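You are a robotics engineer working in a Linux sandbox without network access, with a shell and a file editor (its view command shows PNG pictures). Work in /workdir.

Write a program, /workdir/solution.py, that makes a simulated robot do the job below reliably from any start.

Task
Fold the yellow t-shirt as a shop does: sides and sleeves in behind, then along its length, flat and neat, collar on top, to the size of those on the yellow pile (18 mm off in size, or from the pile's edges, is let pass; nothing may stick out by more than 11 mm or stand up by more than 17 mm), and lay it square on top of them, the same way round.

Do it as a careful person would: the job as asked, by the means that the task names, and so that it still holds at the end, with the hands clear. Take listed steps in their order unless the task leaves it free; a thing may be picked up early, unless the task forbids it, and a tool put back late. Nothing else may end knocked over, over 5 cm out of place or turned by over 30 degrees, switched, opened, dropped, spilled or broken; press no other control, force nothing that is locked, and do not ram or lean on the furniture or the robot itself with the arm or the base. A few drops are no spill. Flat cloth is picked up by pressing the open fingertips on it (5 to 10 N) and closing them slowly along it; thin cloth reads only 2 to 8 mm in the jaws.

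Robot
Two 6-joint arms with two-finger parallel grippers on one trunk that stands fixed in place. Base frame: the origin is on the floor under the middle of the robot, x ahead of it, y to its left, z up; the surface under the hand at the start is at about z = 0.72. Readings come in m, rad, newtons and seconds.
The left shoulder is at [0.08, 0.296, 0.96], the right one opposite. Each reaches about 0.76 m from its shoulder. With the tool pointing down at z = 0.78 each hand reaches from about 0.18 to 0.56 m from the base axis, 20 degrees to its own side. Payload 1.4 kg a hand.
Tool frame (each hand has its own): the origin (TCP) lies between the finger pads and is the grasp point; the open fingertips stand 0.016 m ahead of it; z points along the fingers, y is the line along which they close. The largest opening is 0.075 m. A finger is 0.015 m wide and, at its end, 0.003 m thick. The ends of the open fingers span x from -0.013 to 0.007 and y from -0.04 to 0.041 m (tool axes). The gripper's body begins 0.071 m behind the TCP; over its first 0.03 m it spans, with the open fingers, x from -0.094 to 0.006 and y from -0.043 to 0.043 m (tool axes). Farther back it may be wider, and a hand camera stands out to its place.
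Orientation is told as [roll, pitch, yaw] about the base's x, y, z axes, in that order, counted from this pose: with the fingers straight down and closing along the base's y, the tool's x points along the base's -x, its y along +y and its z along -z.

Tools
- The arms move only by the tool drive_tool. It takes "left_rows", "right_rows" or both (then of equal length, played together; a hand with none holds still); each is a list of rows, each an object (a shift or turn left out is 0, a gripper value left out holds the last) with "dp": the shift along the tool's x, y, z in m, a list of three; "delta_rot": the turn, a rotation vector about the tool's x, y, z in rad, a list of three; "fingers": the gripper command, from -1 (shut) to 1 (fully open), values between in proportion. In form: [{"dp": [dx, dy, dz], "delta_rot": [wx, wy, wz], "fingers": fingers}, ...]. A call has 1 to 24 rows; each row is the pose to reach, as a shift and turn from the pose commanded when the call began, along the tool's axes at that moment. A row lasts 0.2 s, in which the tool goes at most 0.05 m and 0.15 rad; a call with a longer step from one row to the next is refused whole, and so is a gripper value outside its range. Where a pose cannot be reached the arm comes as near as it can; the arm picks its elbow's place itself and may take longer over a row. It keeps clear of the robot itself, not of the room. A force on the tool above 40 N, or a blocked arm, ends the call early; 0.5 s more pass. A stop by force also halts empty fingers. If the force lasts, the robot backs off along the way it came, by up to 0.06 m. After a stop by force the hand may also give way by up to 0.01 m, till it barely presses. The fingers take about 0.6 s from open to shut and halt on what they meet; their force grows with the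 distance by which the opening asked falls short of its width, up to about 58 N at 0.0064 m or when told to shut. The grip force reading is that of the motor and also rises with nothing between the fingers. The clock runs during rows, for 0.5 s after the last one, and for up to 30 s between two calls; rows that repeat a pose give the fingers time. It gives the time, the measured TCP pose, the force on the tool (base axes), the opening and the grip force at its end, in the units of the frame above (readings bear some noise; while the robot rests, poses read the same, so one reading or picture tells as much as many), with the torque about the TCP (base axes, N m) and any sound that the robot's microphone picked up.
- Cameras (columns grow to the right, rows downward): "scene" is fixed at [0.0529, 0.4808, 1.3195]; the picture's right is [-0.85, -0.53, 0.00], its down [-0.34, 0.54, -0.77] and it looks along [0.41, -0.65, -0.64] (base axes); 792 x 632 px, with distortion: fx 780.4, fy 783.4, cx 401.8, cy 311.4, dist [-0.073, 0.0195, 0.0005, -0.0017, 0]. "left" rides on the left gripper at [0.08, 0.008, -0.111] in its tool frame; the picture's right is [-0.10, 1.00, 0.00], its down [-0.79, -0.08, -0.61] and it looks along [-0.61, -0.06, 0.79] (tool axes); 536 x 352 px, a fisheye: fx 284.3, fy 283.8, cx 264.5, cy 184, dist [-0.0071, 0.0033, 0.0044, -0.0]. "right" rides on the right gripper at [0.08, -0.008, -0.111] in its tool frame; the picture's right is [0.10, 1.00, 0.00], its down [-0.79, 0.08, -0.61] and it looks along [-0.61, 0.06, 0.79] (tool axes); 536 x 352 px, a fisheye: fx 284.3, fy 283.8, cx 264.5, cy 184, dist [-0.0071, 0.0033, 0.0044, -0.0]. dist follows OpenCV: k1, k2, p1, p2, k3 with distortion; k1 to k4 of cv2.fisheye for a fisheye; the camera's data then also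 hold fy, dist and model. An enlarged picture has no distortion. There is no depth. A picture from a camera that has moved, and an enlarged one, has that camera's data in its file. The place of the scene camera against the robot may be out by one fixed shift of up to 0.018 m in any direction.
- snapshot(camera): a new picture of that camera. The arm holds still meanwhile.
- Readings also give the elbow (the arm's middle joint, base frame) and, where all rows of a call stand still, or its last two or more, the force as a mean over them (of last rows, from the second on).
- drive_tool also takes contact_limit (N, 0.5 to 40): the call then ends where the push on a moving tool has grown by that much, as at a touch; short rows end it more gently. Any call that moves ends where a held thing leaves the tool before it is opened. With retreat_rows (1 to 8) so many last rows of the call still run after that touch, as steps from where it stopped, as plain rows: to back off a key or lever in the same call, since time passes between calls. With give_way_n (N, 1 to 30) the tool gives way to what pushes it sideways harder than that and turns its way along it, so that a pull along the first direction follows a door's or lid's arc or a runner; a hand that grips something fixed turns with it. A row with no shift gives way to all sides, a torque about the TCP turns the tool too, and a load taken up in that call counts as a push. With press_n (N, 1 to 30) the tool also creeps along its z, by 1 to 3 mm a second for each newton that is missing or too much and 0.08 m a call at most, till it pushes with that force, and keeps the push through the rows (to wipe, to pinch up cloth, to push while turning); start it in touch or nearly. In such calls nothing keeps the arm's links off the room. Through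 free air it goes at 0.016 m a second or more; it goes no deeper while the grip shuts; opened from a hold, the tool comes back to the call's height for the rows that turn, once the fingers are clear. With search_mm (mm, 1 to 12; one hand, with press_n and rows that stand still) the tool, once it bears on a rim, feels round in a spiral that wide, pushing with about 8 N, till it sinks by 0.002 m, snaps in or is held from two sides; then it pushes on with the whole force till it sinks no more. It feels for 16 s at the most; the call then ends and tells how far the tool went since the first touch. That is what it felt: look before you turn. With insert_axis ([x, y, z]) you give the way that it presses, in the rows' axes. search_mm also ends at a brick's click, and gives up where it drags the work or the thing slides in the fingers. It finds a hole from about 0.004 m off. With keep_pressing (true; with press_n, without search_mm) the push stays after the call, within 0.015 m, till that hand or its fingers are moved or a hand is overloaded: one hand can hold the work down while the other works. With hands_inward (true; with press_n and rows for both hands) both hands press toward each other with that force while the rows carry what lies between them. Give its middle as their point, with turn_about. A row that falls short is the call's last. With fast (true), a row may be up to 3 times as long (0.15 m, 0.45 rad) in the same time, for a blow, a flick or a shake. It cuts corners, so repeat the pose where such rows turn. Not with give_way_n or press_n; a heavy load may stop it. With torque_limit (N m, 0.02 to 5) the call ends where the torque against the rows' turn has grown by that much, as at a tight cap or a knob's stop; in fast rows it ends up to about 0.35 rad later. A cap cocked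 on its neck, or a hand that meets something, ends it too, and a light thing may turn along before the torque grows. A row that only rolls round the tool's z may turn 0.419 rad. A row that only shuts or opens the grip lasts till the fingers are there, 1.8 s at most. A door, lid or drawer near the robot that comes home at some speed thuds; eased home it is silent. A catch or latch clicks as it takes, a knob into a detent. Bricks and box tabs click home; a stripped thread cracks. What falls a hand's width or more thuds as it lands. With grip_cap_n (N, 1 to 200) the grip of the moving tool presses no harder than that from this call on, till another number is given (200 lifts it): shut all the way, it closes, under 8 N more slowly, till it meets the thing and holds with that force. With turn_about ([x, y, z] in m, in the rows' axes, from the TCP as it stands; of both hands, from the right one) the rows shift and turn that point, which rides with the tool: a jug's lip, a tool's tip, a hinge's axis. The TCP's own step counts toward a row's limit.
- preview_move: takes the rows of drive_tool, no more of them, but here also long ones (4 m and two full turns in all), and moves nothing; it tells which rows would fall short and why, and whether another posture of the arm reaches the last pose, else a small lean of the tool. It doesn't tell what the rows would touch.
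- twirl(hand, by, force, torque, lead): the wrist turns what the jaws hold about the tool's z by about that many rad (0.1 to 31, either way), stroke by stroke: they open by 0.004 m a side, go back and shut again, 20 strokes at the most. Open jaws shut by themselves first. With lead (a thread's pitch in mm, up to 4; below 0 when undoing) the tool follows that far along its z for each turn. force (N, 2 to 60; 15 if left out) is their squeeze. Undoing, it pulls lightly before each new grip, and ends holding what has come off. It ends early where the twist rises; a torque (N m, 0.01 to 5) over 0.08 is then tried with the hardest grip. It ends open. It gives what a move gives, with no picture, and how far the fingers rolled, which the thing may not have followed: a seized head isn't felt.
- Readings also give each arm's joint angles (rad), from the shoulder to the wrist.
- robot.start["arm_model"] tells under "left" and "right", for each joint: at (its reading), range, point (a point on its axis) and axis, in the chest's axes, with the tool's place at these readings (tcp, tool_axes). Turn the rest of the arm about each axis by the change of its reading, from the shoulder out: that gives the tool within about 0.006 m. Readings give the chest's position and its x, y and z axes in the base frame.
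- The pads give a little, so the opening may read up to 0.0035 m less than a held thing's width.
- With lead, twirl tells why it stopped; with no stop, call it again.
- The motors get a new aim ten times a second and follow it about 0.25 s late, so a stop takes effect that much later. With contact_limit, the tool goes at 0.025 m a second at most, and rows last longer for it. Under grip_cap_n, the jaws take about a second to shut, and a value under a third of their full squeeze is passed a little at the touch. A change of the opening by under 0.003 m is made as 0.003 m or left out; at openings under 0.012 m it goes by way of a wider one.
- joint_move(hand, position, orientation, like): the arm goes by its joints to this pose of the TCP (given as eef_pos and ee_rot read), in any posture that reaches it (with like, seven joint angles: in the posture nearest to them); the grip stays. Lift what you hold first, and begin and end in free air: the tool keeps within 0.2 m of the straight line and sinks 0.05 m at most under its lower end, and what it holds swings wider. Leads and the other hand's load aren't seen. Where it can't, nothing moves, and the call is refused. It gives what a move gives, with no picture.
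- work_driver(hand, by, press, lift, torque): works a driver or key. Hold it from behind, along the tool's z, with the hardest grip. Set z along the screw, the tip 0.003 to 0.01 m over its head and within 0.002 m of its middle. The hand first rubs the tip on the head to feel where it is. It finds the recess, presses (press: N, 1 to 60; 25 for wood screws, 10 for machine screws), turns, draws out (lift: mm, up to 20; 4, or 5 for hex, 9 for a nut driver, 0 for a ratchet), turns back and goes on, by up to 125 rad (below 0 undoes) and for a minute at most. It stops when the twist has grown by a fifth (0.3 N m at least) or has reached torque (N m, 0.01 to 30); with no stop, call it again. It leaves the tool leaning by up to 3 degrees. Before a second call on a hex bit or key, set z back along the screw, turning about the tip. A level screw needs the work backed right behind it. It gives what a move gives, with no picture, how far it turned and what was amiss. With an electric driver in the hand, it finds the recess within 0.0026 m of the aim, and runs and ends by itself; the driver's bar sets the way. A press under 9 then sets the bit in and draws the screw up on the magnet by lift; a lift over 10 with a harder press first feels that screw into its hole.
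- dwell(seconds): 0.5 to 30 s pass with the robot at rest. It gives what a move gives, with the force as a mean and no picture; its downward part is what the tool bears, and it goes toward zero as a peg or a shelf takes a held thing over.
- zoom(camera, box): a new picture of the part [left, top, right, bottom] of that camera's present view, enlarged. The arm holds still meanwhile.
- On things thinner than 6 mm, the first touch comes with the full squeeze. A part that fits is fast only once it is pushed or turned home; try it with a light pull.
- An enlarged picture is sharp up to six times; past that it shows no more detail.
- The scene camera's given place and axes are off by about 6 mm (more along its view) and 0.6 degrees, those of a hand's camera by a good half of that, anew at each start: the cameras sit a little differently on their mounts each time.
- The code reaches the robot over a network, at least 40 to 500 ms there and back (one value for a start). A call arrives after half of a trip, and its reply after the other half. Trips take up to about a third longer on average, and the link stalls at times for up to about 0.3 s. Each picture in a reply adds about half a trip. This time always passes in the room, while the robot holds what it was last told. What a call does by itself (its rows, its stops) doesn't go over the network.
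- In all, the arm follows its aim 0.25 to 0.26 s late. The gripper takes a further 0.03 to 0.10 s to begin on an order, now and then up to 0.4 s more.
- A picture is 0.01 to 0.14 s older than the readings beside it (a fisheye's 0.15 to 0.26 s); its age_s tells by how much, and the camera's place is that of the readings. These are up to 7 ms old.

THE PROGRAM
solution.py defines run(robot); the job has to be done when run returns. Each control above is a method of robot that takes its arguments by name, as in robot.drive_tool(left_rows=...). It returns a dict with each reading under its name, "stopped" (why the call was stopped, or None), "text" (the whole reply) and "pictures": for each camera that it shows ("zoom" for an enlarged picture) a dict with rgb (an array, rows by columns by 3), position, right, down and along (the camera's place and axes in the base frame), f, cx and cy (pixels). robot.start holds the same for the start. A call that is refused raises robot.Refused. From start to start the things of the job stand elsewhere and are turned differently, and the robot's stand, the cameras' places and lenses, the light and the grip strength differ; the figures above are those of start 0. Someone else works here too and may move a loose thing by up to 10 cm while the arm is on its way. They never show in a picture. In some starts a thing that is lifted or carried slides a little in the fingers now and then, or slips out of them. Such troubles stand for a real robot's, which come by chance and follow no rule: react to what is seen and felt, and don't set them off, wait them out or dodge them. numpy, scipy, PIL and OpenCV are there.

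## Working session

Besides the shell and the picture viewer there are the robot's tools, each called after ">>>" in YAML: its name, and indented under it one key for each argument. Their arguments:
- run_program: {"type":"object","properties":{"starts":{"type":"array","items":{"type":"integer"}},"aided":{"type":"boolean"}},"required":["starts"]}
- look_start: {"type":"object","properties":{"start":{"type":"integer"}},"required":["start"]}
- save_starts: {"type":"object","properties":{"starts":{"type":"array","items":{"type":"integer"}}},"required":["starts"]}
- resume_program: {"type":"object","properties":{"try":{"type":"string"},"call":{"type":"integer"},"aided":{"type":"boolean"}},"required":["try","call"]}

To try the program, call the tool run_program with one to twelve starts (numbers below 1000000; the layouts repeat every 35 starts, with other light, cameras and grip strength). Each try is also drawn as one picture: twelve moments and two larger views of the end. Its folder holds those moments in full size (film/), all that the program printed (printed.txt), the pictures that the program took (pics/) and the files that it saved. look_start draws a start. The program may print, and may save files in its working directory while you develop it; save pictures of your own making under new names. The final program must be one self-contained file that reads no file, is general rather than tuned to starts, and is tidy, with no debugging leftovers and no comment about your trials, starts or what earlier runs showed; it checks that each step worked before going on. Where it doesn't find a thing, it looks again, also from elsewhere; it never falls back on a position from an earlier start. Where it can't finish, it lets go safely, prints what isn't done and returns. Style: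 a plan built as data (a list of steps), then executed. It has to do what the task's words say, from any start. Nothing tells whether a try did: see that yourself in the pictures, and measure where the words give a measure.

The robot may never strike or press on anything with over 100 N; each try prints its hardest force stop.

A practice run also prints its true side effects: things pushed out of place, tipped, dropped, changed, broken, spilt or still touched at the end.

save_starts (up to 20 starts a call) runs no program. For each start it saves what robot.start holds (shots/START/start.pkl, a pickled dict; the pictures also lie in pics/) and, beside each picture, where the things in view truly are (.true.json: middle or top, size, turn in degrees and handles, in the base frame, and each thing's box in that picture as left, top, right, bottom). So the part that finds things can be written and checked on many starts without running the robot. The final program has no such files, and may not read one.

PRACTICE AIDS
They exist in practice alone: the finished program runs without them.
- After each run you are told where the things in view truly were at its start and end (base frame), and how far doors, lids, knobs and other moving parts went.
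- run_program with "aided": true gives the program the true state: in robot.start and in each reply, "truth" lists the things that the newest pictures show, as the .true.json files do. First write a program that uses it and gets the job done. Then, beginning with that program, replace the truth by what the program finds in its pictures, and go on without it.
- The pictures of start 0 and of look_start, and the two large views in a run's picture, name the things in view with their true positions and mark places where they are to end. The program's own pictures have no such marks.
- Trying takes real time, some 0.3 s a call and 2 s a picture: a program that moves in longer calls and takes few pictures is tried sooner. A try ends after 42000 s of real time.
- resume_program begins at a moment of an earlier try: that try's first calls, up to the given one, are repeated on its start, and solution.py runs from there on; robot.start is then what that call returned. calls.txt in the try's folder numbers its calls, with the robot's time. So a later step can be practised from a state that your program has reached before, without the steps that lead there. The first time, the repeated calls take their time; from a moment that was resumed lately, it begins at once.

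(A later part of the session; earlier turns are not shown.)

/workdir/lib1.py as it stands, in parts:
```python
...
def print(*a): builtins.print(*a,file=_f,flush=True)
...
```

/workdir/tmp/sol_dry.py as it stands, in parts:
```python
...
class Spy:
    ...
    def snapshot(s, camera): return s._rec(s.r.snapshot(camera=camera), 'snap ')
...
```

View /workdir/v/f.jpg

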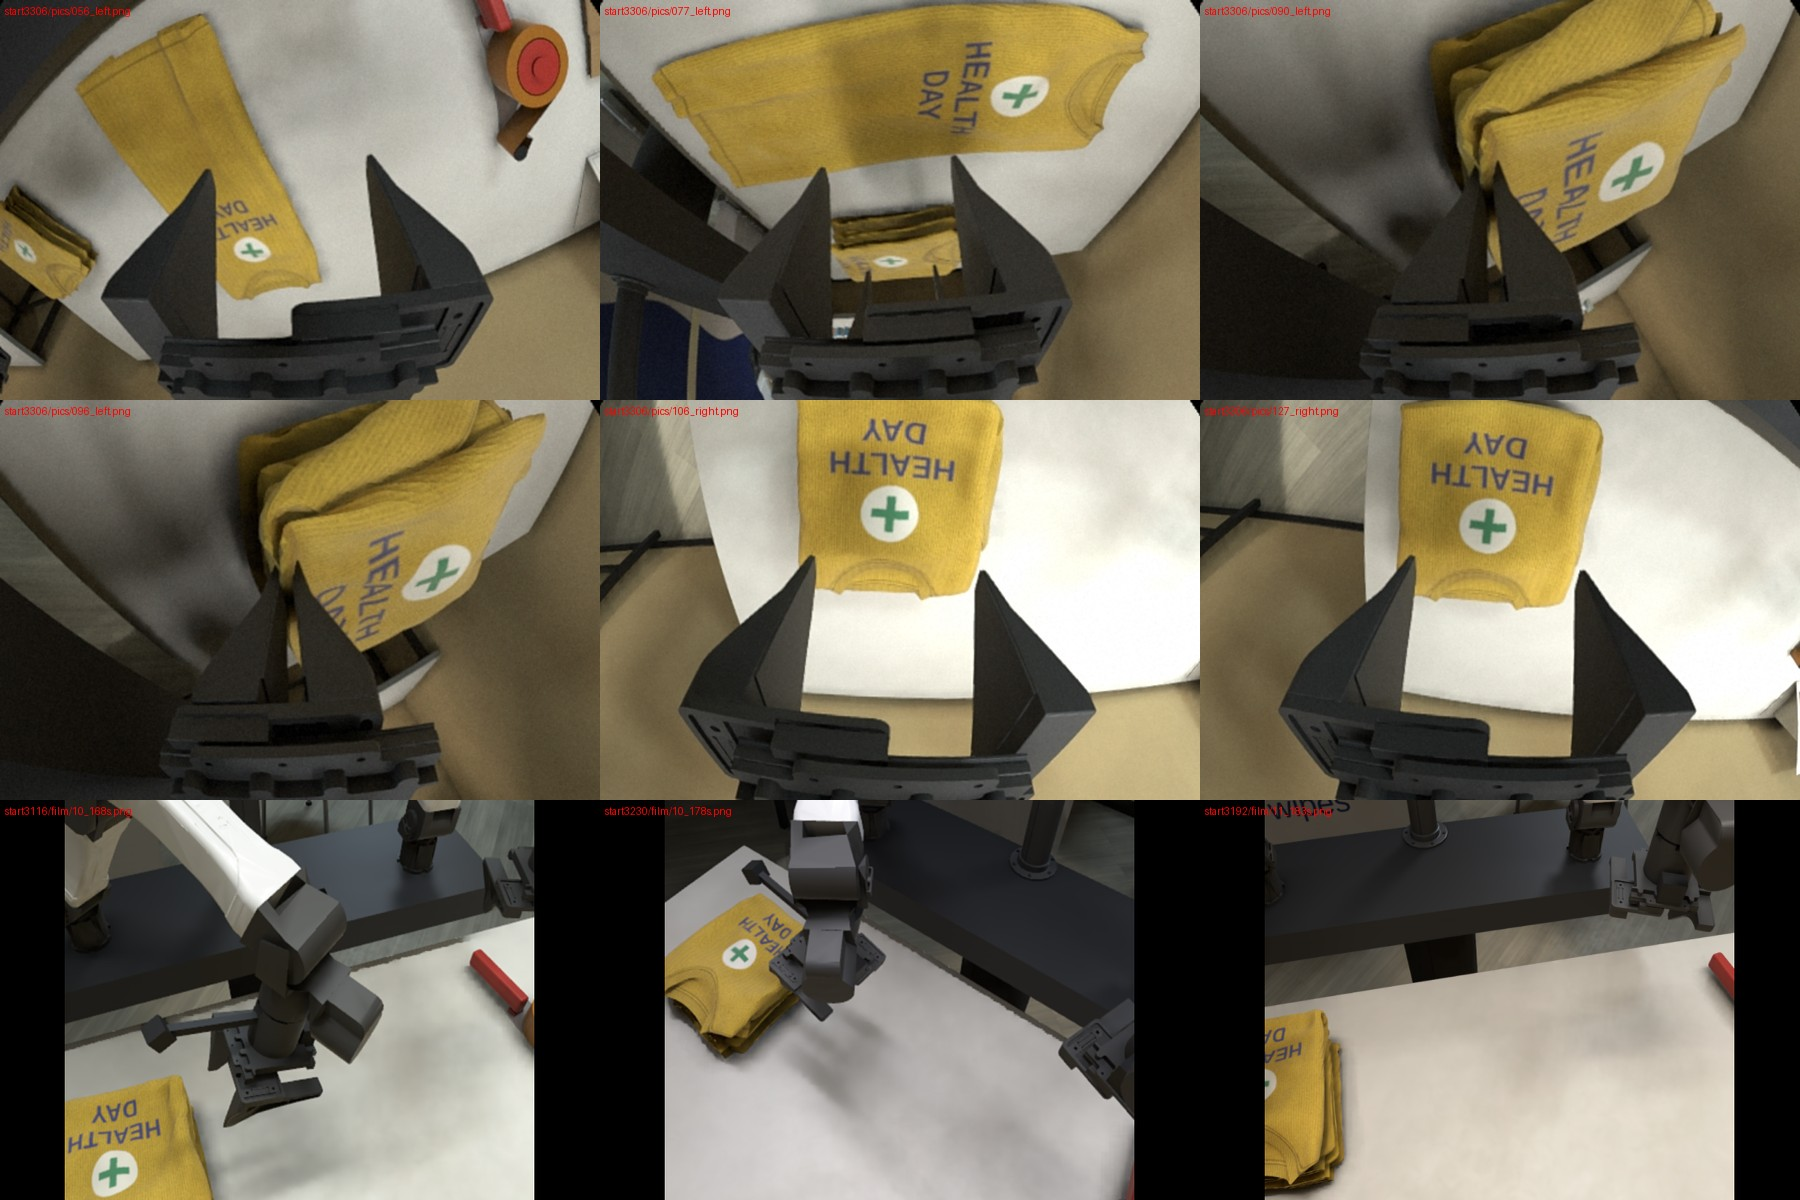

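```bash
cd /workdir && cmp solution.py old/solution046.py && tail -2 runs/046_start3192/calls.txt && cat > solution.py <<'EOF'
def run(robot):
    for t in robot.snapshot(camera="right").get("truth") or robot.start.get("truth") or []:
        if "shirt" in t["name"]:
            print({k: v for k, v in t.items() if k != "box"})
EOF
```

```text
87 182.8 s drive_tool
88 183.2 s snapshot
```

>>> resume_program:
  try: "046_start3192"
  call: 87
  aided: true

```text
start 3192: the program ran to its end; ended at 183 s after 1 calls; force stops 0; side effects: none; picture: runs/047_start3192/film.png
truly, at the start (base frame, m): yellow t-shirt middle [0.52, 0.118, 0.722], its own corners (two of the hem, then the upper outer ends) [[0.272, 0.316, 0.722], [0.25, -0.048, 0.723], [0.63, -0.163, 0.722], [0.663, 0.385, 0.723]], the middle of its top edge [0.744, 0.105, 0.722], 100% lying open; folded yellow t-shirt middle [0.405, -0.291, 0.772], turned -96.0 degrees; folded yellow t-shirt middle [0.414, -0.297, 0.751], turned -95.0 degrees; folded yellow t-shirt middle [0.408, -0.293, 0.73], turned -98.0 degrees
truly, at the end (base frame, m): yellow t-shirt middle [0.392, -0.304, 0.796], its own corners (two of the hem, then the upper outer ends) [[0.463, -0.276, 0.788], [0.492, -0.334, 0.787], [0.446, -0.31, 0.792], [0.431, -0.364, 0.804]], the middle of its top edge [0.517, -0.303, 0.784], 27% lying open; folded yellow t-shirt middle [0.403, -0.298, 0.772], turned -91.0 degrees; folded yellow t-shirt middle [0.413, -0.3, 0.751], turned -90.0 degrees; folded yellow t-shirt middle [0.406, -0.297, 0.73], turned -92.0 degrees; red tape gun middle [0.414, 0.564, 0.749], turned 10.0 degrees
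truly, parts that move: brown carton right top flap turns from 90 (shut) to 0 (open) degrees: -0 at the start, -0 to -0 on the way, -0 at the end
{'name': 'yellow t-shirt', 'centre': [0.392, -0.304, 0.796], 'corners': [[0.51, -0.406, 0.791], [0.52, -0.213, 0.798], [0.288, -0.208, 0.799], [0.279, -0.383, 0.804]], 'top_z': 0.819, 'own_corners': [[0.463, -0.276, 0.788], [0.492, -0.334, 0.787], [0.446, -0.31, 0.792], [0.431, -0.364, 0.804]], 'lies_open': 0.27, 'neck': [0.517, -0.303, 0.784]}
{'name': 'folded yellow t-shirt', 'centre': [0.403, -0.298, 0.772], 'size': [0.215, 0.244, 0.021], 'yaw': -91.0, 'tilt': 0, 'foot_top_z': [0.761, 0.782]}
{'name': 'folded yellow t-shirt', 'centre': [0.413, -0.3, 0.751], 'size': [0.215, 0.244, 0.021], 'yaw': -90.0, 'tilt': 0, 'foot_top_z': [0.739, 0.763]}
{'name': 'folded yellow t-shirt', 'centre': [0.406, -0.297, 0.73], 'size': [0.215, 0.244, 0.021], 'yaw': -92.0, 'tilt': 0, 'foot_top_z': [0.718, 0.742]}
```

```bash
cd /workdir && cp old/solution046.py solution.py && cmp solution.py runs/046_start3192/solution.py && echo restored && cat runs/047_start3192/printed.txt
```

```text
restored
{'name': 'yellow t-shirt', 'centre': [0.392, -0.304, 0.796], 'corners': [[0.51, -0.406, 0.791], [0.52, -0.213, 0.798], [0.288, -0.208, 0.799], [0.279, -0.383, 0.804]], 'top_z': 0.819, 'own_corners': [[0.463, -0.276, 0.788], [0.492, -0.334, 0.787], [0.446, -0.31, 0.792], [0.431, -0.364, 0.804]], 'lies_open': 0.27, 'neck': [0.517, -0.303, 0.784]}
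{'name': 'folded yellow t-shirt', 'centre': [0.403, -0.298, 0.772], 'size': [0.215, 0.244, 0.021], 'yaw': -91.0, 'tilt': 0, 'foot_top_z': [0.761, 0.782]}
{'name': 'folded yellow t-shirt', 'centre': [0.413, -0.3, 0.751], 'size': [0.215, 0.244, 0.021], 'yaw': -90.0, 'tilt': 0, 'foot_top_z': [0.739, 0.763]}
{'name': 'folded yellow t-shirt', 'centre': [0.406, -0.297, 0.73], 'size': [0.215, 0.244, 0.021], 'yaw': -92.0, 'tilt': 0, 'foot_top_z': [0.718, 0.742]}
```

```bash
cd /workdir && python -m py_compile solution.py && cmp solution.py runs/046_start3534/solution.py && echo "tested version on disk"; grep -nE "open\(|truth|pickle|imread|imwrite" solution.py; wc -l solution.py
```

```text
tested version on disk
999 solution.py
```

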